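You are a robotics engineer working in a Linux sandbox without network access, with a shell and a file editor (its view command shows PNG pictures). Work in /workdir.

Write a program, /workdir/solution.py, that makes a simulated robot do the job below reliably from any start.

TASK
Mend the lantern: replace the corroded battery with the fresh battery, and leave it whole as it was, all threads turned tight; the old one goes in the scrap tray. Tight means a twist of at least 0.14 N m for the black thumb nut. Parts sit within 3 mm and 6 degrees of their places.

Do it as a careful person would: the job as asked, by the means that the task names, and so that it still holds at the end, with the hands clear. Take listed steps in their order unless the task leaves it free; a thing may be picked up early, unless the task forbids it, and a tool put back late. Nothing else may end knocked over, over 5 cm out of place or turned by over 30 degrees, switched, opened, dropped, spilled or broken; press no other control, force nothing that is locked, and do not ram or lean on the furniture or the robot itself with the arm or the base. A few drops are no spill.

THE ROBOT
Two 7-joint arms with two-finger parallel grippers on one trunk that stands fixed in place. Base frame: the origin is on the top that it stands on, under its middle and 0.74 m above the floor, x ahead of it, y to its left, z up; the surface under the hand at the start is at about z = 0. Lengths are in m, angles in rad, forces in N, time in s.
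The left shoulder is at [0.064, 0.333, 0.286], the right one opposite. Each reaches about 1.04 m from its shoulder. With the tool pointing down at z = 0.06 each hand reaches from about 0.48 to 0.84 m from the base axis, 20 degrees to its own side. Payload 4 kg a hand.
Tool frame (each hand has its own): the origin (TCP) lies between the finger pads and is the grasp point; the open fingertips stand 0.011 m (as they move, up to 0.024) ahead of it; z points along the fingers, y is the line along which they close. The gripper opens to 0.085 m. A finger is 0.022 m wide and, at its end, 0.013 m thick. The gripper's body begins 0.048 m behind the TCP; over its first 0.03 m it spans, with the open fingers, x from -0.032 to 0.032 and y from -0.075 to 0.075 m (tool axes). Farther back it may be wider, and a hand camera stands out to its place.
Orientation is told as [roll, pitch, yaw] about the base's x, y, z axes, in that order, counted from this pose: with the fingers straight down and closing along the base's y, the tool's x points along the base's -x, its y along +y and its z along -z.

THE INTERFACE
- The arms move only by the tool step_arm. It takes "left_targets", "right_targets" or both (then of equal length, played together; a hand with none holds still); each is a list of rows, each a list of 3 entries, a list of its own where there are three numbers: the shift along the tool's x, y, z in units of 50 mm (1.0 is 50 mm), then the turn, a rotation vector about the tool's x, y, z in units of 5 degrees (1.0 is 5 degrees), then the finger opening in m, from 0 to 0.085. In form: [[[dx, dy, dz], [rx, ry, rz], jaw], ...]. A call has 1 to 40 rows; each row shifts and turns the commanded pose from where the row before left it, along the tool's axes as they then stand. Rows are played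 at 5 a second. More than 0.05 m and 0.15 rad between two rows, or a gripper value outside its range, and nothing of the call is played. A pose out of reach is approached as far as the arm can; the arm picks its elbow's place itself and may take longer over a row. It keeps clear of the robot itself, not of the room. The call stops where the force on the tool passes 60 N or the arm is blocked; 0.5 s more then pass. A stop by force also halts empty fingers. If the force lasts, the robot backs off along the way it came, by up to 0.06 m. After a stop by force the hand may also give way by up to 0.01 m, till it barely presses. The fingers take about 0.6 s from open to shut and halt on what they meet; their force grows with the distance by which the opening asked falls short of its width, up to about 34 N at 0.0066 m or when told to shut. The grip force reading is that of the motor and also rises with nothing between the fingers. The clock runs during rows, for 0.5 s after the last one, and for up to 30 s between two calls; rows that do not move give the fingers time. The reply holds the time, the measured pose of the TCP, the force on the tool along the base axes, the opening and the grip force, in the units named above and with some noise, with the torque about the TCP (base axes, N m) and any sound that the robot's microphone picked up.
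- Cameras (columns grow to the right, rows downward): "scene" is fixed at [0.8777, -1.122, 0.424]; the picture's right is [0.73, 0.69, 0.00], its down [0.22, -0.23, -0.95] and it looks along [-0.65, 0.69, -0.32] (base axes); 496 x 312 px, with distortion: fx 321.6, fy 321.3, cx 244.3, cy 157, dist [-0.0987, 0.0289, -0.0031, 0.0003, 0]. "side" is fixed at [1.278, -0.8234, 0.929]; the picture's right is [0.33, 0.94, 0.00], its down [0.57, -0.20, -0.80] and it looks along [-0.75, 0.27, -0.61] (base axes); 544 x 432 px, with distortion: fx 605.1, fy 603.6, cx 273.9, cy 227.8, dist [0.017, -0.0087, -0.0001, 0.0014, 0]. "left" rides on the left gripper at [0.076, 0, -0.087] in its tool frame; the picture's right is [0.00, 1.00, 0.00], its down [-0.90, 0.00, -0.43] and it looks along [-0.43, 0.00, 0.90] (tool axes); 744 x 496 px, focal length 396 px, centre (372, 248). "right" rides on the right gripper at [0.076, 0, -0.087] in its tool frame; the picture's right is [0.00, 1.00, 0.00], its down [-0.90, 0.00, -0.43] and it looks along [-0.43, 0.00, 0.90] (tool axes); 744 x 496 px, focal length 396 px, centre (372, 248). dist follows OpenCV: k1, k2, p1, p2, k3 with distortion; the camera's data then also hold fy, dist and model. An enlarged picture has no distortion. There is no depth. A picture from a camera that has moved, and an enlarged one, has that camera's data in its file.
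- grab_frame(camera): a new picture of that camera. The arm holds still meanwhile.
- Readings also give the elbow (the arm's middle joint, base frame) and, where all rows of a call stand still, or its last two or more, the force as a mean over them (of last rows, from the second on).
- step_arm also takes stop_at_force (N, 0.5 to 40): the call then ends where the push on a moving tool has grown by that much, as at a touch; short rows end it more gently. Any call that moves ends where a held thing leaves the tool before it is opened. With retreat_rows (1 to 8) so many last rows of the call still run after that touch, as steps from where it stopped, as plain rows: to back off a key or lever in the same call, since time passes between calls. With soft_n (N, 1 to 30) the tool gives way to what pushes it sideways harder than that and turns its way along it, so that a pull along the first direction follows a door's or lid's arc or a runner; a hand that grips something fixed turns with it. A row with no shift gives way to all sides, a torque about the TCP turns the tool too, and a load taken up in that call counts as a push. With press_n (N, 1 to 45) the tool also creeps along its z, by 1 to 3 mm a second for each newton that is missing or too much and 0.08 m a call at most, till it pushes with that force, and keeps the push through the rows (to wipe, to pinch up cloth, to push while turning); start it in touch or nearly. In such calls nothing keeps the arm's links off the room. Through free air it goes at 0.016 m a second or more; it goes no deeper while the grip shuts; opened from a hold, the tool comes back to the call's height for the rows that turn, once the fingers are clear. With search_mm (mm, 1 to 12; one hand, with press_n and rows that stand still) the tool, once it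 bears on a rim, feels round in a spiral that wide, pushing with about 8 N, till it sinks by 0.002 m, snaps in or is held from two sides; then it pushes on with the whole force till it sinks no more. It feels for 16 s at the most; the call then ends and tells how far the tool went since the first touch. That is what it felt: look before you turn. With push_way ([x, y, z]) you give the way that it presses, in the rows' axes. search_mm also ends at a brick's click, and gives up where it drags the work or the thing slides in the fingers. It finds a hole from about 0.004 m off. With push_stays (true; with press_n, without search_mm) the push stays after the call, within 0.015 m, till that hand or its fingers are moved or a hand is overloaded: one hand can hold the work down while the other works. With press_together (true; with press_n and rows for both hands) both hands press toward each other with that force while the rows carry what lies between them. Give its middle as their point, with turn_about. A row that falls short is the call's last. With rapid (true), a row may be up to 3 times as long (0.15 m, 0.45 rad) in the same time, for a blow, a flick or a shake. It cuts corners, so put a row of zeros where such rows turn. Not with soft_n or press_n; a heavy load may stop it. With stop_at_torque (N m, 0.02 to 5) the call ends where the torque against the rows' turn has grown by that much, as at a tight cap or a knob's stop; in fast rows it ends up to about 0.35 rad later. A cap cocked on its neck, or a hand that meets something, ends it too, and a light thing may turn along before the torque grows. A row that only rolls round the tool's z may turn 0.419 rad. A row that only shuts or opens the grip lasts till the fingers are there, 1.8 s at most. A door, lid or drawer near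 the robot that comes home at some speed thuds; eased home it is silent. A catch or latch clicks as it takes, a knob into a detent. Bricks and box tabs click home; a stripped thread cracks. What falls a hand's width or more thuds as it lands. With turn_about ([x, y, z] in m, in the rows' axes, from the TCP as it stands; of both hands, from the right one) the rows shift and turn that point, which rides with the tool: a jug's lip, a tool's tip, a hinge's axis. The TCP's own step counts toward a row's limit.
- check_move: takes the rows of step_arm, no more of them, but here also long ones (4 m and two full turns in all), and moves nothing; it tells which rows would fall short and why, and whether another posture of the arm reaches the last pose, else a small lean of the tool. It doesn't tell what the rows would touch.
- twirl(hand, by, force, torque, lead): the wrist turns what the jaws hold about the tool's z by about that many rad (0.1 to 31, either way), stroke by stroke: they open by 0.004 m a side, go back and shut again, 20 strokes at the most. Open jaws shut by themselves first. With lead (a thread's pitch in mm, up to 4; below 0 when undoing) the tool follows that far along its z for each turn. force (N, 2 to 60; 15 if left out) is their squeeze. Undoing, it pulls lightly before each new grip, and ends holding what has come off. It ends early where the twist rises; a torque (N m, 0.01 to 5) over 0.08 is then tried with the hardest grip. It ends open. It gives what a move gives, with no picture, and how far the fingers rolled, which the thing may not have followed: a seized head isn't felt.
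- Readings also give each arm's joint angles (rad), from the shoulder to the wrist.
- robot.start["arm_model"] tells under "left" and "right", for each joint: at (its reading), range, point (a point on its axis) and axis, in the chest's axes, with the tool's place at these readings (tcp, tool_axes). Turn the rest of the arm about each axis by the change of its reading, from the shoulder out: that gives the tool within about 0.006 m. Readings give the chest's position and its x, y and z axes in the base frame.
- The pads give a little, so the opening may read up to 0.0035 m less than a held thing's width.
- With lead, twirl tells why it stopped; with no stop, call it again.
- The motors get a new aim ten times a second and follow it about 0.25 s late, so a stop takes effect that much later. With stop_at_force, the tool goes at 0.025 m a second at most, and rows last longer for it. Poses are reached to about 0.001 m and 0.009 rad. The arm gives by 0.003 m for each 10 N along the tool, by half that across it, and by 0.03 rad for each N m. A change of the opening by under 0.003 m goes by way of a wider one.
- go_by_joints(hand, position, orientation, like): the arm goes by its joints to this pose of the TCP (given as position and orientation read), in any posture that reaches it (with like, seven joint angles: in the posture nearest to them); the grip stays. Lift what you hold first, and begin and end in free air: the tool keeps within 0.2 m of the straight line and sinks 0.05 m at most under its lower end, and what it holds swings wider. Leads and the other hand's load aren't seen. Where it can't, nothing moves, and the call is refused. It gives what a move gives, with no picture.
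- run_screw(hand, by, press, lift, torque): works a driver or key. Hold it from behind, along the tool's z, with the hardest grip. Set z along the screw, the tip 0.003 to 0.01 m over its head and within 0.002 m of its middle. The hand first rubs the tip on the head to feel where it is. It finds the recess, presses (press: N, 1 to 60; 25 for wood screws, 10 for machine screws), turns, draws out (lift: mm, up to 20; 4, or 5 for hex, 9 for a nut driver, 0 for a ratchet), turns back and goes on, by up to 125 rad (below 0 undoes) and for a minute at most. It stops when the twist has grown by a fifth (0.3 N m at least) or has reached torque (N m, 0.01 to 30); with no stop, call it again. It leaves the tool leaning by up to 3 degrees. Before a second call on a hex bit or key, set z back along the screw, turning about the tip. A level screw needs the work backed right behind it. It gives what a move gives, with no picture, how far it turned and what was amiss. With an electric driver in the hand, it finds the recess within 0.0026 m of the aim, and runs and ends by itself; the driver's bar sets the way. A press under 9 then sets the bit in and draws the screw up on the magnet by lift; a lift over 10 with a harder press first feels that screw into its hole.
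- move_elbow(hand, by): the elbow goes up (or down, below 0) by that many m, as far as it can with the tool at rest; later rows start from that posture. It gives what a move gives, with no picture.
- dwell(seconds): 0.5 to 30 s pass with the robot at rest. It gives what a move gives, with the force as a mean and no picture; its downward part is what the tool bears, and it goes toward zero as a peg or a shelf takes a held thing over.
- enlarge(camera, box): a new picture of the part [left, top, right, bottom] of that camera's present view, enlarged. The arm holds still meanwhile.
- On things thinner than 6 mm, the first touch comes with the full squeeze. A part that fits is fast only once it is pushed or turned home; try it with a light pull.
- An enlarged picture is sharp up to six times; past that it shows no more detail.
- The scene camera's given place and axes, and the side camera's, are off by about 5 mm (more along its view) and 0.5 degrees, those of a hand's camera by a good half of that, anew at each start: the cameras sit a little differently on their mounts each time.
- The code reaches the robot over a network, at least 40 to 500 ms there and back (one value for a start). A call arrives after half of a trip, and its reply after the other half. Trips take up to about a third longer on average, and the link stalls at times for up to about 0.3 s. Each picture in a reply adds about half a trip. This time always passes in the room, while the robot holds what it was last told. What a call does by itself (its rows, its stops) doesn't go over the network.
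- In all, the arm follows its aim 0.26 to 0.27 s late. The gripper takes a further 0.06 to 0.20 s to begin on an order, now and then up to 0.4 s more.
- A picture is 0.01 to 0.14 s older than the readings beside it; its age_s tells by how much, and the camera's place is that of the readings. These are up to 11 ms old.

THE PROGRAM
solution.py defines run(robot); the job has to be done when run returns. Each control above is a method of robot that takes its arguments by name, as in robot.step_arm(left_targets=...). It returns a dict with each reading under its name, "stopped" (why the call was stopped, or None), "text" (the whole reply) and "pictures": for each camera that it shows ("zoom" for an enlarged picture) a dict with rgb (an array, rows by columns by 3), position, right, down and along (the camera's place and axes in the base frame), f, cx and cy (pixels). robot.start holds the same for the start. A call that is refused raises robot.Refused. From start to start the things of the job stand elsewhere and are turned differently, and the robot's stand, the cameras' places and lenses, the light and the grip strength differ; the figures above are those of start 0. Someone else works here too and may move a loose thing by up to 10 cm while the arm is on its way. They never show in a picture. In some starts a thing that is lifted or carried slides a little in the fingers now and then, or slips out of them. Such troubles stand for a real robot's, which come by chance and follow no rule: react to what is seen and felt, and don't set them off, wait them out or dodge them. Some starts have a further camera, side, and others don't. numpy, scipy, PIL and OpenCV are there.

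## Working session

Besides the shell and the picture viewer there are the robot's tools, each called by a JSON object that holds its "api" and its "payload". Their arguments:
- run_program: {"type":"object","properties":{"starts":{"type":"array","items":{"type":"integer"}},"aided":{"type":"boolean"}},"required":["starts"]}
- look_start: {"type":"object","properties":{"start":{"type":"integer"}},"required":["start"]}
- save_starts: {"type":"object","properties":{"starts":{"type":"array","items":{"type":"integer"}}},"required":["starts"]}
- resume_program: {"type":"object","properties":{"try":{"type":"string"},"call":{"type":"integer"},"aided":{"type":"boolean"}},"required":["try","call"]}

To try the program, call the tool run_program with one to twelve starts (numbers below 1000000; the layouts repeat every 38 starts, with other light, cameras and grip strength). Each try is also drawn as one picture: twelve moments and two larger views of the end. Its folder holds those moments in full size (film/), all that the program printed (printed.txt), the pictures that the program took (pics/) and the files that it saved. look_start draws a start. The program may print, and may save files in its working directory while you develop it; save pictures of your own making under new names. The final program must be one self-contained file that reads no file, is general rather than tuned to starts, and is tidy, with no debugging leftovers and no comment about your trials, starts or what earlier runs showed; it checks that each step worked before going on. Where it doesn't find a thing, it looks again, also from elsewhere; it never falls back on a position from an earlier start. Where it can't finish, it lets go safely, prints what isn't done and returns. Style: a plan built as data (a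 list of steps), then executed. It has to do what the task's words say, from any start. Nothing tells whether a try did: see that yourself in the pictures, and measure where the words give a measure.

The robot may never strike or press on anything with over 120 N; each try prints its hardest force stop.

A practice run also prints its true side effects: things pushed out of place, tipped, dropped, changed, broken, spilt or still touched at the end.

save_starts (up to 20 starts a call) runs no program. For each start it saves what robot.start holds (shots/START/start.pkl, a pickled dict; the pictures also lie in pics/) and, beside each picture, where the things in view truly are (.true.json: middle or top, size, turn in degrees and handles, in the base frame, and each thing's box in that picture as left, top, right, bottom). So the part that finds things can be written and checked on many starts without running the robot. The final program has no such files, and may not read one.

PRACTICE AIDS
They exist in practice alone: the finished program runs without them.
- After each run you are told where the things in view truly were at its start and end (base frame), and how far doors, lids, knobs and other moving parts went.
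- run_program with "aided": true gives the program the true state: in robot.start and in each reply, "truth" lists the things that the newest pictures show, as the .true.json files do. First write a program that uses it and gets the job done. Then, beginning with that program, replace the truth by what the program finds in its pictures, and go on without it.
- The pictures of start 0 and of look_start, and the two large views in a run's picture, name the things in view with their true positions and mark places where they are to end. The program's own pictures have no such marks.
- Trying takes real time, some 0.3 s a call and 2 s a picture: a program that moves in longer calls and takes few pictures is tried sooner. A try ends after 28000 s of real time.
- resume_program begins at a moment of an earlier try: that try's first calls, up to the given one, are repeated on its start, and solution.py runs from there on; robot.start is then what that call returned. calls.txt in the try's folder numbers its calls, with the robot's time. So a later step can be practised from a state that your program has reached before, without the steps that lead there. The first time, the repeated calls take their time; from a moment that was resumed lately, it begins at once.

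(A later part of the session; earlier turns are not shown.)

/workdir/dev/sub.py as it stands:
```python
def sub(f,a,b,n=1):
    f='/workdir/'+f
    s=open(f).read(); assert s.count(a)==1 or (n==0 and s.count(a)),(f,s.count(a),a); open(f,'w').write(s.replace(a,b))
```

```bash
cd /workdir; cat src/f_planner.py; cat dev/e4.py
```

```text
# ---------------------------------------------------------------- where the arms can go

MARGIN = 0.02
FLOOR = box(4, 4, -0.1, 0.06)
UNEXPLORED = box(4, 4, -0.1, 0.28)
SWEEP = 2.1
# For a free place: its price, the room all round it, and the effort that it may take to get at it.
ROOMINESS = [(0.0, 0.035, 0.5), (0.15, 0.022, 0.8), (0.5, 0.013, 1.2), (1.0, 0.008, 3.0)]


def hover(tool, base):
    """The pose over a grip from which the hand, and what it holds, can move sideways."""
    return at_height(tool, max(tool[2, 3] + 0.1, 0.25 if base is not None and base.name == "lantern" else 0.15))


def alike(one, other):
    distance, angle = apart(one, other)
    return distance < 0.01 and angle < 0.1


class Planner:
    """Works out postures, routes, viewpoints, grips and free places. It moves nothing."""

    def __init__(self, scene):
        self.scene, self.worker, self.ground = scene, None, UNEXPLORED
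        self.barred_poses, self.barred_swings = [], []

    def obstacles(self, arm, *but, now=False):
        """What an arm must keep clear of, with the other arm at its home, or as it stands now."""
        scene, idle = self.scene, self.scene.other(arm)
        return (scene.solids(arm, *but) + scene.stand + [WALL.placed(scene.table)]
                + idle.solids(idle.joints if now else idle.home))

    def hand(self, arm):
        balls = hand_balls(round(arm.width, 2))
        return np.vstack([balls, as_balls(self.scene.load(arm))]) if self.scene.riders(arm) else balls

    def posture(self, arm, pose):
        if (arm.sector[0] < arm.chain.bearing(pose[:3, 3] - WRIST * pose[:3, 2]) < arm.sector[1]
                and not any(each is arm and alike(pose, other) for each, other in self.barred_poses)):
            return arm.chain.solve(pose)
        return None

    def effort(self, arm, poses, hand, blocks, margin):
        """How awkward the worst of these poses is: 0 for easy, about 1 near a limit, infinity past one."""
        worst = 0.0
        for pose in poses:
            joints = self.posture(arm, pose)
            gap = -1 if joints is None else clearance(blocks, arm.balls(joints, hand))
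            if gap < margin:
                return np.inf
            span, roll = arm.chain.span(pose), abs(joints[6])
            worst = max(worst, 0.05 * roll + 1.5 * ramp(roll, 2.15, 2.9) + ramp(span, 0.29, SPANS[0])
                        + ramp(span, 0.63, SPANS[1]) + ramp(gap, margin + 0.025, margin))
        return worst

    # -- routes

    def route(self, arm, goal, now=False):
        """Poses and joint angles by way of which an arm can swing to a pose; None if there is no way."""
        chain, ends = arm.chain, (arm.pose, goal)
        rolls = [np.clip(wrap(heading(end) - chain.bearing(end[:3, 3])), -1.5, 1.5) for end in ends]
        levels = ((0.21, 0.4), (0.33, 0.42), (0.48, 0.42))
        stations = [at_height(end, z) for end in ends for z in (0.22, 0.32, 0.42) if z > end[2, 3] + 0.02]
        stations += [chain.upright(chain.around(chain.bearing(end[:3, 3]), *level), roll)
                     for end, roll in zip(ends, rolls) for level in levels]
        route = self.way_through(arm, goal, stations, now, MARGIN)
        if route is None:
            stations += [chain.upright(chain.around(bearing, *level), roll) for bearing in np.arange(-2.8, 2.9, 0.4)
                         for level in levels + ((0.27, 0.25),) for roll in (-1.5, 0, 1.5)]
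            stations += [shifted(end, (x, y, 0.05)) for end in ends for x, y, _ in lattice(np.zeros(3), 0.07, 0.07)]
            route = self.way_through(arm, goal, stations, now, MARGIN)
        return route or now and self.way_through(arm, goal, stations, now, MARGIN / 2) or None

    def way_through(self, arm, goal, stations, now, margin):
        """The quickest chain of swings by way of some of these poses."""
        hand, blocks = self.hand(arm), self.obstacles(arm, now=now) + [self.ground]
        poses, joints = [arm.pose, goal] + stations, [arm.joints, self.posture(arm, goal)]
        if joints[1] is None:
            return None
        joints += [self.posture(arm, pose) for pose in stations]
        room = {node: gaps(blocks, arm.balls(angles, hand)) for node, angles in enumerate(joints) if angles is not None}
        least = np.minimum(np.minimum(room[0], room[1]) - 0.002, margin)
        nodes = {node for node in room if (room[node] > least).all()}

        def time(one, other):
            return np.abs(joints[one] - joints[other]).max() * 3 + (one != other)

        def free(one, other):
            if any(alike(poses[one], start) and alike(poses[other], end) for start, end in self.barred_swings):
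                return False
            need = np.minimum(np.minimum(room[one], room[other]), margin) - 0.004
            shares = np.linspace(0, 1, int(5 * time(one, other)) + 3)[1:-1]
            return all((gaps(blocks, arm.balls(joints[one] + share * (joints[other] - joints[one]), hand)) > need).all()
                       for share in np.r_[shares[2::4], shares[::4], shares[1::2]])

        queue, reached = [(0, 0, [0])], set()
        for _ in range(1500):
            while queue and queue[0][2][-1] in reached:
                heapq.heappop(queue)
            if not queue:
                break
            _, spent, path = heapq.heappop(queue)
            last = path[-1]
            if last and not free(path[-2], last):
                continue
            if last == 1:
                return [(poses[node], joints[node]) for node in path[1:]]
            reached.add(last)
            for node in nodes - reached:
                if len(nodes) < 20 or abs(joints[node][0] - joints[last][0]) < 1.3:
                    total = spent + time(last, node)
                    heapq.heappush(queue, (total + 1.5 * time(node, 1), total, path + [node]))
        return None

    def allot(self, arm):
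        """Sets how far an arm can swing round, and its home: as far from the other arm as the wall allows."""
        chain, blocks = arm.chain, self.scene.stand + [WALL.placed(self.scene.table)]
        postures = {bearing: chain.solve(chain.upright(chain.around(bearing, 0.21, 0.4)))
                    for bearing in np.arange(-3, 3.01, 0.1)}
        runs = [list(run) for free, run in itertools.groupby(postures, key=lambda bearing: clearance(
            blocks, arm.balls(postures[bearing], hand_balls(OPEN))) > MARGIN + 0.01) if free]
        if runs:
            run = min(runs, key=lambda run: np.abs(run - chain.bearing(arm.pose[:3, 3])).min())
            arm.sector = run[0] - 0.3, run[-1] + 0.3
            outward = np.sign(chain.shoulder[1]) * PI / 2
            bearing = min(run[1:-1] or run, key=lambda each: abs(each - outward))
            stretched = chain.solve(chain.upright(chain.around(bearing, 0.38, 0.4)))
            roomy = abs(bearing - outward) < 0.3 and clearance(blocks, arm.balls(stretched, hand_balls(OPEN))) > 0.06
            arm.home = stretched if roomy else postures[bearing]

    # -- viewpoints

    def vantages(self, arm, poses, points, cost):
        """The poses that an arm can take, with the share of these points that each shows; the best first."""
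        scene, idle = self.scene, self.scene.other(arm)
        cover = [block for block in scene.solids(arm) + scene.stand + idle.solids(idle.home) if block.opaque]
        view, load, shares = copy.copy(arm.view), scene.load(arm), []
        view.arms = []
        for pose in poses:
            view.given = pose @ arm.lens
            shares.append(view.shows(points, cover + [block.placed(pose) for block in load]).mean())
        blocks, hand = self.obstacles(arm) + [self.ground], self.hand(arm)
        offers = (offer for offer in sorted(zip(shares, poses), key=lambda offer: cost(offer[1]) - offer[0])
                  if self.effort(arm, offer[1:], hand, blocks, MARGIN) < 1.2)
        return (offer for offer in itertools.islice(offers, 8) if self.route(arm, offer[1]))

    def overlooks(self, arm, points, views):
        """Poses high over the table that show these points, away from where those views were taken."""
        chain = arm.chain
        poses = [chain.upright(chain.around(bearing, radius, 0.41), roll) for bearing in np.arange(-2.8, 2.9, 0.4)
                 for radius in (0.25, 0.45) for roll in (-2, -1, 0, 1, 2)]
        poses = [pose for pose in poses if self.scene.on_table(pose[:3, 3], -0.15)
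                 and all(np.linalg.norm((pose @ arm.lens)[:3, 3] - view.eye) > 0.05 for view in views)]
        return self.vantages(arm, poses, points, lambda pose: 0.02 * sum(apart(arm.pose, pose)))

    def viewpoints(self, arm, thing, eyes):
        """Poses for a close look at a thing, away from where the camera has been already."""
        block = main_block([block.placed(thing.pose) for block in self.scene.model(thing)])
        top = carry(block.pose, block.ring(24)[0] + block.half[2] * UP)
        middle = at_height(thing.pose, top[:, 2].max())[:3, 3]
        poses = [arm.chain.upright(spot + rise * UP, roll) for spot in lattice(middle, 0.14, 0.07)
                 for rise in (0.12, 0.2, 0.3) for roll in (-2.1, -1.4, -0.7, 0, 0.7, 1.4, 2.1)]
        poses = [pose for pose in poses if 0.26 < arm.chain.span(pose) < 0.69
                 and all(np.linalg.norm((pose @ arm.lens)[:3, 3] - eye) > 0.15 for eye in eyes)]

        def cost(pose):
            return 2 * np.linalg.norm((pose @ arm.lens)[:3, 3] - middle) + 0.04 * apart(arm.pose, pose)[1]

        return self.vantages(arm, sorted(poses, key=cost)[:250], top, cost)

    # -- grips

    def access(self, arm, grip, thing, base, pose):
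        """The effort for an arm to take a thing from this pose on this base, or to put it there."""
        tool, hand = pose @ grip, hand_balls(thing.opening)
        if not SPANS[0] < arm.chain.span(tool) < SPANS[1] or carry(tool, hand[:, :3])[:, 2].min() < 0:
            return np.inf
        blocks = self.obstacles(arm, *((thing, base) if base is self.scene.lantern else (thing,)))
        poses = [tool, between(tool, hover(tool, base), 0.5)]
        if thing.blocks is NUT and base is not None:
            poses += [arm.chain.upright(tool[:3, 3], roll) for roll in np.linspace(-SWEEP, SWEEP, 5)]
        effort = self.effort(arm, poses, hand, blocks, 0.001)
        return effort if effort == np.inf else max(effort, self.effort(arm, [hover(tool, base)], hand, blocks, 0.006))

    def holds(self, thing, base):
        """The arms and grips that may serve for a thing on this base, each with a price."""
        if base is self.scene.lantern:
            return [(0.0, self.worker, grip) for grip in thing.grips]
        return [(0.4 * (arm is not self.worker) + (1 + grip[2, 2]) * 4, arm, grip)
                for arm in self.scene.arms for grip in thing.grips + thing.spare_grips]

    def options(self, thing, base, poses, holds=None):
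        """The ways to get at a thing in one of these poses, as (cost, arm, grip, pose); the cheapest first."""
        ways = [(price + self.access(arm, grip, thing, base, pose), arm, grip, pose)
                for price, arm, grip in holds or self.holds(thing, base) for pose in poses]
        return sorted((way for way in ways if way[0] < np.inf), key=lambda way: way[0])

    def first_grip(self, thing, takers):
        """The arm and grip to take a thing with: one of the takers, or else one that can hand it on to them."""
        ways = self.options(thing, thing.base, [thing.pose])
        direct = [way for way in ways if any(way[1] is taker and way[2] is hold for _, taker, hold in takers)]
        for _, arm, grip, _ in (direct if takers else ways)[:4]:
            if self.route(arm, hover(thing.pose @ grip, thing.base)):
                return arm, grip
        for _, arm, grip, _ in ways[:8] if takers else ():
            if self.route(arm, hover(thing.pose @ grip, thing.base)) and self.parking(thing, arm, grip, takers) is not None:
                return arm, grip
        raise Trouble(f"no hand gets at the {thing.name}")

    # -- places

    def places(self, thing, spots, costs, yaws):
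        """Poses at these spots in which a thing stands free on the table, with the effort that each is worth.

        Cheap and roomy ones come first.
        """
        scene = self.scene
        foot, blocks = as_balls(scene.model(thing)), scene.solids(thing) + scene.stand
        wanted = [block.placed(each.pose) for each in (scene.lantern, scene.things["fresh battery"])
                  if each is not thing and each.base is None and thing is not scene.lantern for block in each.blocks]
        room = room_at(blocks, spots + 0.01 * UP) - foot[:, 1].max()
        choices = [(costs[index] + price, index, spare, limit) for price, spare, limit in ROOMINESS
                   for index in np.flatnonzero(scene.on_table(spots, 0.03) & (room > spare))]
        for _, index, spare, limit in sorted(choices):
            for yaw in yaws(spots[index]):
                pose = frame(spots[index], yaw)
                balls = moved_balls(pose, foot)
                if (scene.on_table(balls[:, :3], max(spare, 0.02)).all() and clearance(blocks, balls) > spare
                        and clearance(wanted, balls) > 1.6 * spare):
                    yield pose, limit

    def parking(self, thing, arm, grip, takers):
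        """A free place where an arm with this grip can set a thing down, and one of the takers can get at it."""
        scene, chain = self.scene, arm.chain
        spots = lattice(chain.shoulder * (1, 1, 0), 0.8, 0.025)

        def strain(each):
            return np.abs(each.chain.radius(spots) - 0.44)

        def yaws(spot):
            return chain.bearing(spot) - heading(grip) + np.array([0, 0.8, -0.8, 1.6, -1.6, 2.2, -2.2])

        strains = np.maximum(strain(arm), np.min([strain(taker) for _, taker, _ in takers], 0))
        spots, strains = spots[strains < 0.3], strains[strains < 0.3]
        post = chain.bearing(np.zeros(3))
        past_post = (chain.bearing(spots) < post) != (chain.bearing(thing.pose[:3, 3]) < post)
        hemmed_in = ramp(room_at(scene.stand + scene.solids(thing), spots + 0.14 * UP), 0.2, 0.08)
        costs = 0.3 * np.hypot(*(spots - thing.pose[:3, 3]).T[:2]) + 6 * strains ** 2 + 0.3 * past_post + 0.2 * hemmed_in
        fitting = (pose for pose, limit in itertools.islice(self.places(thing, spots, costs, yaws), 4000)
                   if self.access(arm, grip, thing, None, pose) < limit
                   and any(self.access(taker, hold, thing, None, pose) < limit for _, taker, hold in takers))
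        return next((pose for pose in itertools.islice(fitting, 12)
                     if not thing.held or self.route(arm, hover(pose @ grip, None))), None)

    def haul(self, goal, ways):
        """Of these ways to take the lantern, an arm, a grip and a height to carry it straight to a pose; or None."""
        lantern = self.scene.lantern
        for lift, (_, arm, grip, _) in itertools.product((0.012, 0.06), ways):
            hand = np.vstack([hand_balls(0.02), moved_balls(inverse(grip), as_balls(self.scene.model(lantern)))])
            path = [shifted(between(lantern.pose, goal, share) @ grip, lift * UP) for share in np.linspace(0, 1, 9)]
            if (self.access(arm, grip, lantern, None, goal) < 3
                    and self.effort(arm, path, hand, self.obstacles(arm, lantern), 0.003) < 4):
                return arm, grip, lift
        return None

    def workable(self, arm, pose, limit):
        """Whether an arm gets at every part if the lantern stands there, whichever way round that is."""
        lantern = self.scene.lantern
        return all(any(self.access(arm, grip, part, lantern, pose @ frame(yaw=turn) @ part.seat) < limit
                       for grip in part.grips) for part in self.scene.riders(lantern) for turn in BOTH_WAYS)

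    def workplace(self):
        """The arm that is to do the work, and where the lantern is to go for it (None if it can stay)."""
        lantern, choices = self.scene.lantern, []
        middle, ways = lantern.pose[:3, 3], self.options(lantern, None, [lantern.pose])[:8]
        for arm in sorted(self.scene.arms, key=lambda each: abs(each.chain.radius(middle) - 0.35)):
            relays = 0.15 * sum(not 0.24 < arm.chain.radius(thing.pose[:3, 3]) < 0.66
                                for thing in (self.scene.tray, self.scene.things["fresh battery"]))
            choices += [(relays + price, arm, None) for price, _, limit in ROOMINESS
                        if self.workable(arm, lantern.pose, limit)][:1]
            spots = np.array([spot for spot in lattice(middle, 0.5, 0.02) if 0.26 < arm.chain.radius(spot) < 0.58])
            for pose, limit in self.places(lantern, spots, np.linalg.norm(spots - middle, axis=1),
                                           lambda _: heading(lantern.pose) + np.array([0, 0.4, -0.4, 0.8, -0.8])):
                cost = relays + 0.1 + apart(lantern.pose, pose)[0] + next(p for p, _, most in ROOMINESS if most == limit)
                if cost > min([choice[0] for choice in choices] + [2]):
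                    break
                if self.workable(arm, pose, limit) and self.haul(pose, ways):
                    choices.append((cost, arm, pose))
                    break
        if not choices:
            raise Trouble("no place was found where an arm gets at the whole lantern")
        return min(choices, key=lambda choice: choice[0])[1:]
from sub import sub
A,B,C,D,E,G=('src/'+n+'.py' for n in('a_geometry','b_things','c_vision','d_body','e_scene','g_job'))
sub(A,'''def as_balls(''','''def room_at(blocks, points):
    """How far each point is from the nearest solid block."""
    return np.min([block.distance(points) for block in blocks if block.solid], 0)


def as_balls(''')
sub(D,'WRIST = 0.31\n','WRIST = 0.31\nSPANS = 0.252, 0.705\n')
sub(D,'''np.arctan2(point[1] - self.shoulder[1], point[0] - self.shoulder[0])''','''np.arctan2(point[..., 1] - self.shoulder[1], point[..., 0] - self.shoulder[0])''')
sub(D,'''np.hypot(*(point - self.shoulder)[:2])''','''np.linalg.norm((point - self.shoulder)[..., :2], axis=-1)''')
sub(D,'if not 0.252 < self.span(pose) < 0.705:','if not SPANS[0] < self.span(pose) < SPANS[1]:')
sub(D,'abs(joints[6]) < 2.6','abs(joints[6]) < 2.9')
sub(D,'self.squeeze > 10','self.squeeze > 4')
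sub(D,'''    def roll(self, angle, step=0.4):
        """Rows that turn the hand, anticlockwise as seen from above."""
        count = int(np.ceil(abs(angle) / step))
''','''    def roll(self, angle, step=0.13):
        """Rows that turn the hand, anticlockwise as seen from above, no faster than the wrist alone can follow."""
        count = min(int(abs(angle) / step) + 1, 36)
''')
sub(E,'''    return [frame((0, 0, height), yaw) @ frame((offset, 0, 0)) @ DOWN @ frame(pitch=-lean) @ frame((0, 0, -0.012))
            for lean in leans for yaw in yaws]
''','''    return [frame((0, 0, max(height, 0.0025 + 0.012 * np.cos(lean) + 0.011 * abs(np.sin(lean)))), yaw)
            @ frame((offset, 0, 0)) @ DOWN @ frame(pitch=-lean) @ frame((0, 0, -0.012))
            for lean in leans for yaw in yaws]
''')
sub(E,'ALL_ROUND = np.arange(8) * PI / 4\n','ALL_ROUND = np.arange(8) * PI / 4\nLEANS = (-0.3, 0.35, -0.55, 0.6, -0.75, 0.75)\n')
s=open('/workdir/'+E).read()
a=s.index('        battery = dict(width'); b=s.index('        self.lantern, self.tray = ')
s=s[:a]+'''        self.things = {thing.name: thing for thing in job_things()}
'''+s[b:]
s=s.replace('''class Scene:''','''def job_things():
    battery = dict(width=0.047, opening=0.056, weight=4.5, seat=frame((-0.001, 0, 0.005)), mouth=0.048,
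                   grips=grips(0.042, BOTH_WAYS, leans=(0.1,)), spare_grips=grips(0.031, BOTH_WAYS, leans=LEANS))
    nut = dict(width=0.0215, opening=0.034, mouth=0.012,
               grips=grips(0.015, ALL_ROUND), spare_grips=grips(0.015, ALL_ROUND, leans=LEANS[:4]))
    return [
        Thing("tray", TRAY, 0.012),
        Thing("leaflet", LEAFLET, 0.011),
        Thing("lantern", LANTERN, 0.012, width=0.0135, opening=0.04, weight=10,
              grips=grips(0.171, BOTH_WAYS), spare_grips=grips(0.174, BOTH_WAYS, leans=LEANS[:4])),
        Thing("fresh battery", FRESH, 0.009, **battery),
        Thing("corroded battery", CORRODED, 0.007, **battery),
        Thing("bar", BAR, 0.005, width=0.016, opening=0.026, seat=frame((-0.0315, 0, 0.052), PI / 2), mouth=0.021,
              grips=grips(0.0145, BOTH_WAYS, offset=0.028), spare_grips=grips(0.0145, BOTH_WAYS, 0.015, LEANS)),
        Thing("deck", DECK, 0.01, width=0.024, opening=0.044, weight=1, seat=frame((0, 0, 0.068)), mouth=0.096,
              grips=grips(0.05, BOTH_WAYS), spare_grips=grips(0.05, np.arange(4) * PI / 2, leans=(0,) + LEANS)),
        Thing("globe", GLOBE, 0.004, width=0.058, opening=0.078, seat=frame((0, 0, 0.072)), mouth=0.012,
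              grips=grips(0.051, ALL_ROUND), spare_grips=grips(0.051, ALL_ROUND, leans=LEANS[:4])),
        Thing("hood", HOOD, 0.012, width=0.0135, opening=0.04, weight=1, seat=frame((0, 0, 0.137)), mouth=0.018,
              grips=grips(0.034, BOTH_WAYS), spare_grips=grips(0.036, BOTH_WAYS, leans=LEANS)),
        Thing("first nut", NUT, 0.004, seat=frame((STUD, 0, 0.152)), **nut),
        Thing("second nut", NUT, 0.004, seat=frame((-STUD, 0, 0.152)), **nut)]


class Scene:''')
open('/workdir/'+E,'w').write(s)
sub(G,'''        route = self.planner.route(arm, goal, now=True)
        try:
            for pose, joints in route or ():
                arm.swing(pose, joints)
        except self.robot.Refused:
            route = None
        if route is None:
            self.planner.refused.append((arm.side, goal))
            raise Trouble("the arm found no way")
''','''        for _ in range(5):
            route = self.planner.route(arm, goal, now=True)
            if route is None:
                break
            try:
                for pose, joints in route:
                    arm.swing(pose, joints)
                return
            except self.robot.Refused:
                self.planner.barred_swings.append((arm.pose, pose))
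        self.planner.barred_poses.append((arm, goal))
        raise Trouble("the arm found no way")
''')
sub(G,'''        self.travel(arm, hover(planned @ grip, thing.base))
        arm.grip(thing.opening)
''','''        self.travel(arm, hover(planned @ grip, thing.base))
''')
sub(G,'''        base = thing.base
        threaded =''','''        base = thing.base
        threaded =''')
```

```bash
cd /workdir; cat src/g_job.py
```

```text
# ---------------------------------------------------------------- the job

NUDGES = [(0, 0), (-0.0015, 0), (0.0015, 0)]
PITCH = 0.0008
NUT_HELD, NUT_LOOSE = 0.018, 0.032
TIGHT = 0.22


class Job:
    """The steps of the plan, and the skills that they are made of. A step that raises Trouble can be done again."""

    def __init__(self, robot):
        self.robot, self.scene = robot, Scene(robot)
        self.planner = Planner(self.scene)
        self.lantern, self.tray, self.things = self.scene.lantern, self.scene.tray, self.scene.things
        self.overviews, self.origin = [], None

    # -- moving about

    def move(self, arm, goal):
        distance, angle = apart(arm.pose, goal)
        if distance < 0.02 and angle < 0.2:
            return arm.go(goal)
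        route = self.planner.route(arm, goal, now=True)
        try:
            for pose, joints in route or ():
                arm.swing(pose, joints)
        except self.robot.Refused:
            route = None
        if route is None:
            self.planner.refused.append((arm.side, goal))
            raise Trouble("the arm found no way")

    def stow(self, arm):
        home = arm.chain.forward(arm.home)[0]
        if apart(arm.pose, home)[0] > 0.02:
            self.move(arm, home)

    def travel(self, arm, goal):
        self.stow(self.scene.other(arm))
        self.move(arm, goal)

    # -- looking

    def find_table(self):
        scene = self.scene
        self.overviews = [scene.view(arm) for arm in scene.arms]
        self.overviews += [View(self.robot.grab_frame(camera=name)["pictures"][name], arms=scene.robot_blocks())
                           for name in self.robot.start["pictures"] if name not in ("left", "right")]
        scene.find_table(self.overviews)
        for arm in scene.arms:
            self.planner.allot(arm)

    def scan(self):
        """Takes pictures from above that together show the table as far as the arms reach."""
        scene, views = self.scene, []
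        cells = lattice(np.zeros(3), 1, 0.05)
        cells = cells[[min(arm.chain.radius(cell) for arm in scene.arms) < 0.7 for cell in cells]]
        unseen = np.ones(len(cells), bool)
        while len(views) < 7:
            wanted = cells[unseen & scene.on_table(cells, 0.02)]
            offers = [(share * len(wanted) - 8 * (arm is not self.planner.worker), share * len(wanted), arm, pose)
                      for arm in scene.arms if len(wanted)
                      for share, pose in itertools.islice(self.planner.overlooks(arm, wanted, self.overviews), 1)]
            _, gain, arm, pose = max(offers, key=lambda offer: offer[0], default=(0, 0, None, None))
            if gain < 12:
                break
            self.travel(arm, pose)
            views.append(scene.view(arm))
            self.overviews.append(views[-1])
            unseen &= ~(views[-1].shows(cells, scene.solids()) & (np.linalg.norm(cells - views[-1].eye, axis=1) < 0.75))
        return views

    def find(self, *names):
        """Searches the whole table for things."""
        views, missing = self.scan(), []
        if self.planner.ground is UNEXPLORED:
            self.scene.find_table(self.overviews)
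        for thing in (self.things[name] for name in names):
            matches = [self.scene.search(thing, [view], np.zeros(3), 1) for view in views]
            best = max(filter(None, matches), key=lambda match: match.worth, default=None)
            if best is None:
                missing.append(thing.name)
            else:
                thing.rest(None, best.pose)
        if missing:
            raise Trouble(f"the {missing[0]} is not to be seen")

    def survey(self):
        self.find(*(name for name in ("tray", "lantern", "leaflet", "fresh battery") if not self.things[name].known))
        self.planner.ground = FLOOR

    def look_at(self, thing, arm=None, count=1):
        """Looks at a thing closely, from as many sides as it takes."""
        arms, views = [arm] if arm else sorted(self.scene.arms, key=lambda each: (
            each is not self.planner.worker, each.chain.radius(thing.pose[:3, 3]))), []
        for _ in range(count + 2):
            offers = ((each, pose) for each in arms for share, pose in itertools.islice(
                self.planner.viewpoints(each, thing, [view.eye for view in views]), 1) if share > 0.3)
            arm, pose = next(offers, (None, None))
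            if arm is None:
                break
            self.travel(arm, pose)
            views.append(self.scene.view(arm))
            if len(views) >= count and self.scene.sight(thing, views[-count:]).good:
                return
        self.find(thing.bearers[-1].name)
        raise Trouble(f"the {thing.name} was not where it had been")

    def calibrate(self, arm, thing):
        """Fits the mount of a hand's camera, from pictures of a thing on all sides."""
        model, views, arm.mount = self.scene.model(thing), [], None
        middle, top = thing.pose[:3, 3], as_balls(model)[:, 2].max()
        for roll, rise in ((-2.1, 0.08), (-0.7, 0.16), (0.7, 0.08), (2.1, 0.16)):
            poses = [arm.chain.upright(spot + (top + rise) * UP, roll) for spot in lattice(middle, 0.09, 0.03)]
            for share, pose in itertools.islice(self.planner.vantages(
                    arm, poses, middle[None] + top * UP, lambda pose: np.linalg.norm(pose[:2, 3] - middle[:2])), 1):
                if share:
                    self.travel(arm, pose)
                    views.append(self.scene.view(arm))
        match = len(views) > 1 and Match(model, thing.pose, views, self.scene.solids(thing), reaches=(24, 14, 8, 4, 3, 3))
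        if not match or match.share < 0.7:
            self.look_at(thing)
            raise Trouble(f"the pictures of the {thing.name} do not agree")
        thing.rest(thing.base, match.pose)
        arm.mount = match.mount

    def find_contacts(self):
        """Finds out which way round the battery and its bar lie in the open lantern."""
        bar, old, fresh = (self.things[name] for name in ("bar", "corroded battery", "fresh battery"))
        self.look_at(self.lantern, self.planner.worker)
        view = self.planner.worker.view
        fits = [Match(BAR, self.lantern.pose @ frame(yaw=turn) @ bar.seat, [view], []) for turn in BOTH_WAYS]
        if fits[0].good == fits[1].good:
            raise Trouble("the bar is not to be seen")
        for thing in (bar, old, fresh):
            thing.seat = frame(yaw=PI * fits[1].good) @ thing.seat
        bar.place, old.place = bar.seat, old.seat

    # -- taking and putting

    def reach_for(self, thing, arm, grip):
        """Brings the open fingers round a thing, and watches it on the way."""
        planned = thing.pose
        self.travel(arm, hover(planned @ grip, thing.base))
        arm.grip(thing.opening)
        if not self.scene.sight(thing, [self.scene.view(arm)]).good:
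            self.look_at(thing)
            self.travel(arm, hover(thing.pose @ grip, thing.base))
        depth = as_balls(self.scene.model(thing))[:, 2].max() - grip[2, 3] + 0.04
        for height in (depth, 0):
            distance, angle = apart(planned, thing.pose)
            if distance > 0.012 or angle > 0.15 and not thing.round:
                raise Trouble(f"the {thing.name} has moved")
            planned, goal = thing.pose, shifted(thing.pose @ grip, height * UP)
            arm.line(goal, 0.005, stop_at_force=3)
            if self.scene.sight(thing, [self.scene.view(arm)]).absent or apart(arm.pose, goal)[0] > 0.004:
                raise Trouble(f"the fingers do not get round the {thing.name}")
            if height:
                arm.settle(shifted(thing.pose @ grip, height * UP), 0.001)
        if apart(planned, thing.pose)[0] > 0.004:
            raise Trouble(f"the {thing.name} has moved")
        arm.settle(thing.pose @ grip, 0.0007)

    def check_grip(self, thing, arm):
        if not arm.holds(thing.width):
            raise Trouble(f"the {thing.name} is not between the fingers")

    def take(self, thing, arm, grip, lift=None):
        if arm.mount is None:
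            self.calibrate(arm, thing.bearers[-1])
        base = thing.base
        threaded = base is self.lantern and thing.blocks is NUT
        if threaded:
            grip = inverse(thing.pose) @ arm.chain.upright((thing.pose @ grip)[:3, 3], -SWEEP)
        self.reach_for(thing, arm, grip)
        arm.grip(thing.width - 0.009)
        self.check_grip(thing, arm)
        if threaded:
            self.unscrew(thing, arm)
        turn = heading(arm.pose) + PI - heading(thing.pose)
        thing.rest(arm, thing.pose @ frame(yaw=turn if thing.round else wrap(2 * turn) / 2))
        thing.place[1, 3] = 0
        thing.gripped, start = thing.place, arm.pose
        if base is self.lantern:
            stuck = arm.line(shifted(start, thing.mouth * UP), 0.005, stop_at_force=thing.weight + 3)
            self.check_grip(thing, arm)
            if stuck:
                arm.touch(arm.pose[2, 3] - start[2, 3], force=thing.weight + 6)
                self.release(thing, base)
                raise Trouble(f"the {thing.name} sticks")
        arm.go(hover(start, base) if lift is None else shifted(start, lift * UP), step=0.01)
        self.check_grip(thing, arm)
        self.scene.sight_held(thing)

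    def set_down(self, thing, goal):
        """Lowers the held thing by feel till it stands; it may hang lower in the fingers than it seems."""
        arm = thing.base
        above = shifted(goal, min(thing.pose[2, 3] - goal[2, 3], 0.03) * UP)
        arm.go(above @ inverse(thing.place), step=0.005, stop_at_force=3)
        met = arm.touch(thing.pose[2, 3] - goal[2, 3] + 0.01)
        self.check_grip(thing, arm)
        if not met or thing.pose[2, 3] > goal[2, 3] + 0.022:
            raise Trouble(f"the {thing.name} does not come to stand")

    def insert(self, thing):
        """Lets the held part sink into its seat; feels round for the way in where it catches."""
        arm, goal = thing.base, self.lantern.pose @ thing.seat
        if thing.round:
            goal = frame(goal[:3, 3], heading(thing.pose))
        arm.go(shifted(goal, (thing.mouth + 0.005) * UP) @ inverse(thing.place), step=0.005, stop_at_force=3)
        self.scene.sight_held(thing)
        for nudge in NUDGES:
            self.scene.confirm(self.lantern, arm.view)
            arm.settle(goal @ frame((*nudge, thing.mouth)) @ inverse(thing.place))
            arm.press(thing.mouth + 0.003)
            for feel in (False, True):
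                if feel:
                    arm.feel_round()
                    arm.press(thing.pose[2, 3] - goal[2, 3] + 0.003)
                self.check_grip(thing, arm)
                if thing.pose[2, 3] - goal[2, 3] > 0.0025:
                    self.scene.sight_held(thing)
                if abs(thing.pose[2, 3] - goal[2, 3]) < 0.0025 and arm.force[2] > 1.5 - thing.weight:
                    return
        raise Trouble(f"the {thing.name} does not go down to its place")

    def release(self, thing, base):
        arm, pose = thing.base, thing.pose
        arm.grip(thing.opening)
        height = 0 if base is None else thing.seat[2, 3] if base is self.lantern else 0.004
        thing.rest(base, frame((*pose[:2, 3], height), heading(pose)))
        arm.go(shifted(arm.pose, 0.04 * UP), step=0.005, stop_at_force=6)
        arm.go(hover(shifted(arm.pose, -0.04 * UP), base), step=0.01)

    def put(self, thing, base, place):
        """Puts the held thing on the table or in another thing, at a pose given in the frame of that."""
        arm, goal = thing.base, place if base is None else base.pose @ place
        self.travel(arm, hover(goal @ inverse(thing.place), base))
        self.check_grip(thing, arm)
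        self.scene.sight_held(thing)
        if base is not None:
            self.scene.confirm(base, arm.view)
        if base is not self.lantern:
            self.set_down(thing, goal)
        elif thing.blocks is NUT:
            self.screw_on(thing, arm)
        else:
            self.insert(thing)
        self.release(thing, base)

    def set_aside(self, thing, takers):
        arm, grip = thing.base, inverse(thing.place)
        place = self.planner.parking(thing, arm, grip, takers or [(0, arm, grip)])
        if place is None:
            raise Trouble(f"there is no free place for the {thing.name}")
        self.put(thing, None, place)

    def bring(self, thing, base, places):
        """Brings a thing to one of these places in a base, by way of the table if no one grip serves both ends."""
        planner = self.planner
        self.look_at(base, planner.worker if base is self.lantern else None)
        for _ in range(4):
            goals = [base.pose @ place for place in places]
            ends = planner.options(thing, base, goals)
            takers = [(0, arm, grip) for _, arm, grip, _ in ends]
            if not thing.held:
                self.take(thing, *planner.first_grip(thing, takers))
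            arm, grip = thing.base, inverse(thing.place)
            fitting = base is not self.lantern or thing.round or any(
                each is arm and np.less(apart(grip, hold), (0.005, 0.1)).all() for _, each, hold in takers)
            if thing.blocks is NUT:
                goals = [frame(goal[:3, 3], heading(arm.chain.upright(goal[:3, 3], SWEEP) @ thing.place)) for goal in goals]
            elif thing.round:
                goals = [goal @ frame(yaw=yaw) for goal in goals for yaw in ALL_ROUND]
            ways = planner.options(thing, base, goals, [(0, arm, grip)]) if fitting else []
            if ways and (base is not self.lantern or arm is planner.worker):
                return self.put(thing, base, inverse(base.pose) @ ways[0][3])
            self.set_aside(thing, takers)
        raise Trouble(f"no grip takes the {thing.name} to the {base.name}")

    def haul(self, goal):
        """Carries the closed lantern by its handle, low over the table."""
        lantern = self.lantern
        way = self.planner.haul(goal, self.planner.options(lantern, None, [lantern.pose]))
        if way is None:
            raise Trouble("there is no way to carry the lantern")
        arm, grip, lift = way
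        self.take(lantern, arm, grip, lift)
        arm.go(shifted(goal, lift * UP) @ inverse(lantern.place), step=0.008, stop_at_force=8)
        self.check_grip(lantern, arm)
        self.set_down(lantern, goal)
        self.release(lantern, None)

    # -- threads

    def on_thread(self, arm):
        """Pulls lightly on the nut in the fingers; tells whether the thread holds it."""
        start = arm.pose[2, 3]
        for _ in range(8):
            arm.play(arm.rise(0.0012 + GIVE * max(arm.force[2], 0)) + arm.still(3))
            if arm.force[2] < -2.5:
                return True
            if arm.pose[2, 3] > start + 0.0025:
                return False
        raise Trouble("the hand does not rise")

    def unscrew(self, nut, arm):
        """Turns the gripped nut, stroke by stroke, till a light pull lifts it."""
        offset, start = inverse(arm.pose) @ nut.pose, arm.pose
        arm.play(arm.still(2), press_n=8)
        arm.play(arm.roll(0.8, 0.1), press_n=8)
        arm.play(arm.relax() + arm.roll(2 * SWEEP - 0.8) + arm.still(2))
        for stroke in range(1, 25):
            self.check_grip(nut, arm)
            if not self.on_thread(arm):
                nut.rest(nut.base, shifted(arm.pose, (0, 0, -offset[2, 3])) @ DOWN)
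                return arm.grip(nut.width - 0.009)
            self.regrip(arm, shifted(start, min(stroke * PITCH * SWEEP / PI, 0.005) * UP), -SWEEP)
            arm.play(arm.still() + arm.roll(2 * SWEEP) + arm.still(2))
        raise Trouble("the nut does not come off")

    def regrip(self, arm, pose, roll):
        """Opens the fingers a little, goes to the place of that pose and rolls back. The next row shuts them."""
        arm.jaw = NUT_LOOSE
        shift = (inverse(arm.pose) @ pose)[:3, 3]
        arm.play(arm.still() + arm.relax() + [arm.row(shift)] + arm.roll(roll - arm.rolled))
        arm.jaw = NUT_HELD

    def screw_on(self, nut, arm):
        """Starts the held nut on its stud and runs it down till it meets the hood."""
        arm.go(at_height(arm.pose, nut.seat[2, 3] + nut.mouth + 0.005 + nut.place[2, 3]), step=0.005, stop_at_force=3)
        self.scene.sight_held(nut)
        self.scene.sight(self.lantern, [arm.view])
        seat = (self.lantern.pose @ nut.seat)[:3, 3]
        arm.settle(frame(seat + nut.mouth * UP, heading(nut.pose)) @ inverse(nut.place))
        arm.press(nut.mouth + 0.003, 4)
        if nut.pose[2, 3] > seat[2] + 0.0055:
            arm.feel_round()
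        self.check_grip(nut, arm)
        arm.play(arm.roll(-2 * SWEEP, 0.2), press_n=4)
        if not self.on_thread(arm):
            raise Trouble("the nut did not take the thread")
        nut.rest(self.lantern, self.lantern.pose @ nut.seat)
        self.run_down(nut, arm, 0.0045)
        nut.rest(arm, nut.pose)

    def run_down(self, nut, arm, gap):
        """Turns a nut that has about this far to go, stroke by stroke, till the twist rises."""
        lowest = at_height(arm.pose, (nut.pose @ nut.grips[0])[2, 3])
        for stroke in range(20):
            self.regrip(arm, shifted(lowest, max(gap - stroke * PITCH * SWEEP / PI, 0) * UP), SWEEP)
            stopped = arm.play(arm.still() + arm.roll(-2 * SWEEP), stop_at_torque=0.12)
            self.check_grip(nut, arm)
            if stopped:
                return
        raise Trouble("the nut does not come down on the hood")

    def tighten(self, name):
        """Turns a nut to the torque, and takes a new grip to feel that it stays there."""
        nut, arm = self.things[name], self.planner.worker
        grip = inverse(nut.pose) @ arm.chain.upright(nut.pose[:3, 3] + 0.0295 * UP, 1.0)
        self.reach_for(nut, arm, grip)
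        for _ in range(6):
            arm.grip(0)
            self.check_grip(nut, arm)
            arm.play(arm.still(2), press_n=10)
            before = arm.pose
            stopped = arm.play(arm.roll(-0.9, 0.03), press_n=10, stop_at_torque=TIGHT)
            arm.grip(nut.opening)
            if stopped and apart(before, arm.pose)[1] < 0.06:
                return arm.go(hover(arm.pose, self.lantern), step=0.01)
            if not stopped:
                self.run_down(nut, arm, 0.002)
                self.regrip(arm, at_height(arm.pose, (nut.pose @ grip)[2, 3]), 1.0)
        raise Trouble("the nut does not get tight")

    # -- steps

    def make_room(self):
        """Chooses the working arm, and carries the lantern to where that gets at all of it."""
        self.look_at(self.lantern)
        if self.origin is None:
            self.origin = self.lantern.pose
        self.planner.worker, goal = self.planner.workplace()
        if goal is not None:
            self.haul(goal)

    def true_up(self):
        self.calibrate(self.planner.worker, self.lantern)

    def take_off(self, name):
        part = self.things[name]
        if part.base is self.lantern:
            self.take(part, *self.planner.first_grip(part, []))
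        if part.held:
            self.set_aside(part, [])

    def scrap(self, name):
        thing = self.things[name]
        if thing.base is not self.tray:
            self.bring(thing, self.tray, [frame((0, 0, 0.004), yaw) for yaw in np.arange(12) * PI / 6])
        self.look_at(thing)
        if (np.abs(thing.place[:2, 3]) > (0.03, 0.02)).any():
            raise Trouble(f"the {name} is not well in the tray")

    def put_in(self, name):
        part = self.things[name]
        if part.base is not self.lantern:
            self.bring(part, self.lantern, [part.seat])
        self.scene.sight(part, [self.scene.view(self.planner.worker)])

    def return_lantern(self):
        self.look_at(self.lantern)
        distance, angle = apart(self.lantern.pose, self.origin)
        if distance > 0.015 or angle > 0.15:
            self.haul(self.origin)

    def clear_hands(self):
        for arm in self.scene.arms:
            self.stow(arm)

    def recover(self):
        """After trouble: notes what has left the fingers, and lifts the hands clear."""
        for arm in self.scene.arms:
            for thing in self.scene.riders(arm):
                if not arm.holds(thing.width):
                    thing.rest(None, frame(thing.pose[:3, 3] * (1, 1, 0), heading(thing.pose)))
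            load = self.scene.riders(arm)
            if not load and arm.jaw < arm.width - 0.002:
                arm.grip(min(arm.width + 0.008, OPEN))
            if self.lantern in load:
                arm.touch(self.lantern.pose[2, 3] + 0.01)
                self.release(self.lantern, None)
            elif arm.pose[2, 3] < 0.24:
                arm.line(at_height(arm.pose, 0.25), 0.005, stop_at_force=5 + sum(thing.weight for thing in load))


PLAN = [
    ("find the table", Job.find_table),
    ("find the things on it", Job.survey),
    ("make room to work on the lantern", Job.make_room),
    ("true up the hand's camera", Job.true_up),
    ("take off the first nut", Job.take_off, "first nut"),
    ("take off the second nut", Job.take_off, "second nut"),
    ("take off the hood", Job.take_off, "hood"),
    ("take off the globe", Job.take_off, "globe"),
    ("take off the deck", Job.take_off, "deck"),
    ("see which way the battery lies", Job.find_contacts),
    ("take out the bar", Job.take_off, "bar"),
    ("scrap the corroded battery", Job.scrap, "corroded battery"),
    ("put in the fresh battery", Job.put_in, "fresh battery"),
    ("put back the bar", Job.put_in, "bar"),
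    ("put back the deck", Job.put_in, "deck"),
    ("put back the globe", Job.put_in, "globe"),
    ("put back the hood", Job.put_in, "hood"),
    ("screw on the second nut", Job.put_in, "second nut"),
    ("screw on the first nut", Job.put_in, "first nut"),
    ("tighten the first nut", Job.tighten, "first nut"),
    ("tighten the second nut", Job.tighten, "second nut"),
    ("return the lantern to its place", Job.return_lantern),
    ("take the hands away", Job.clear_hands),
]


def run(robot):
    job = Job(robot)
    for index, (words, step, *arguments) in enumerate(PLAN):
        for _ in range(8):
            try:
                step(job, *arguments)
                break
            except Trouble as trouble:
                print(f"{words}: {trouble}")
                job.recover()
        else:
            print("Not done: " + "; ".join(words for words, *_ in PLAN[index:]))
            return
    print("The lantern is mended.")
```

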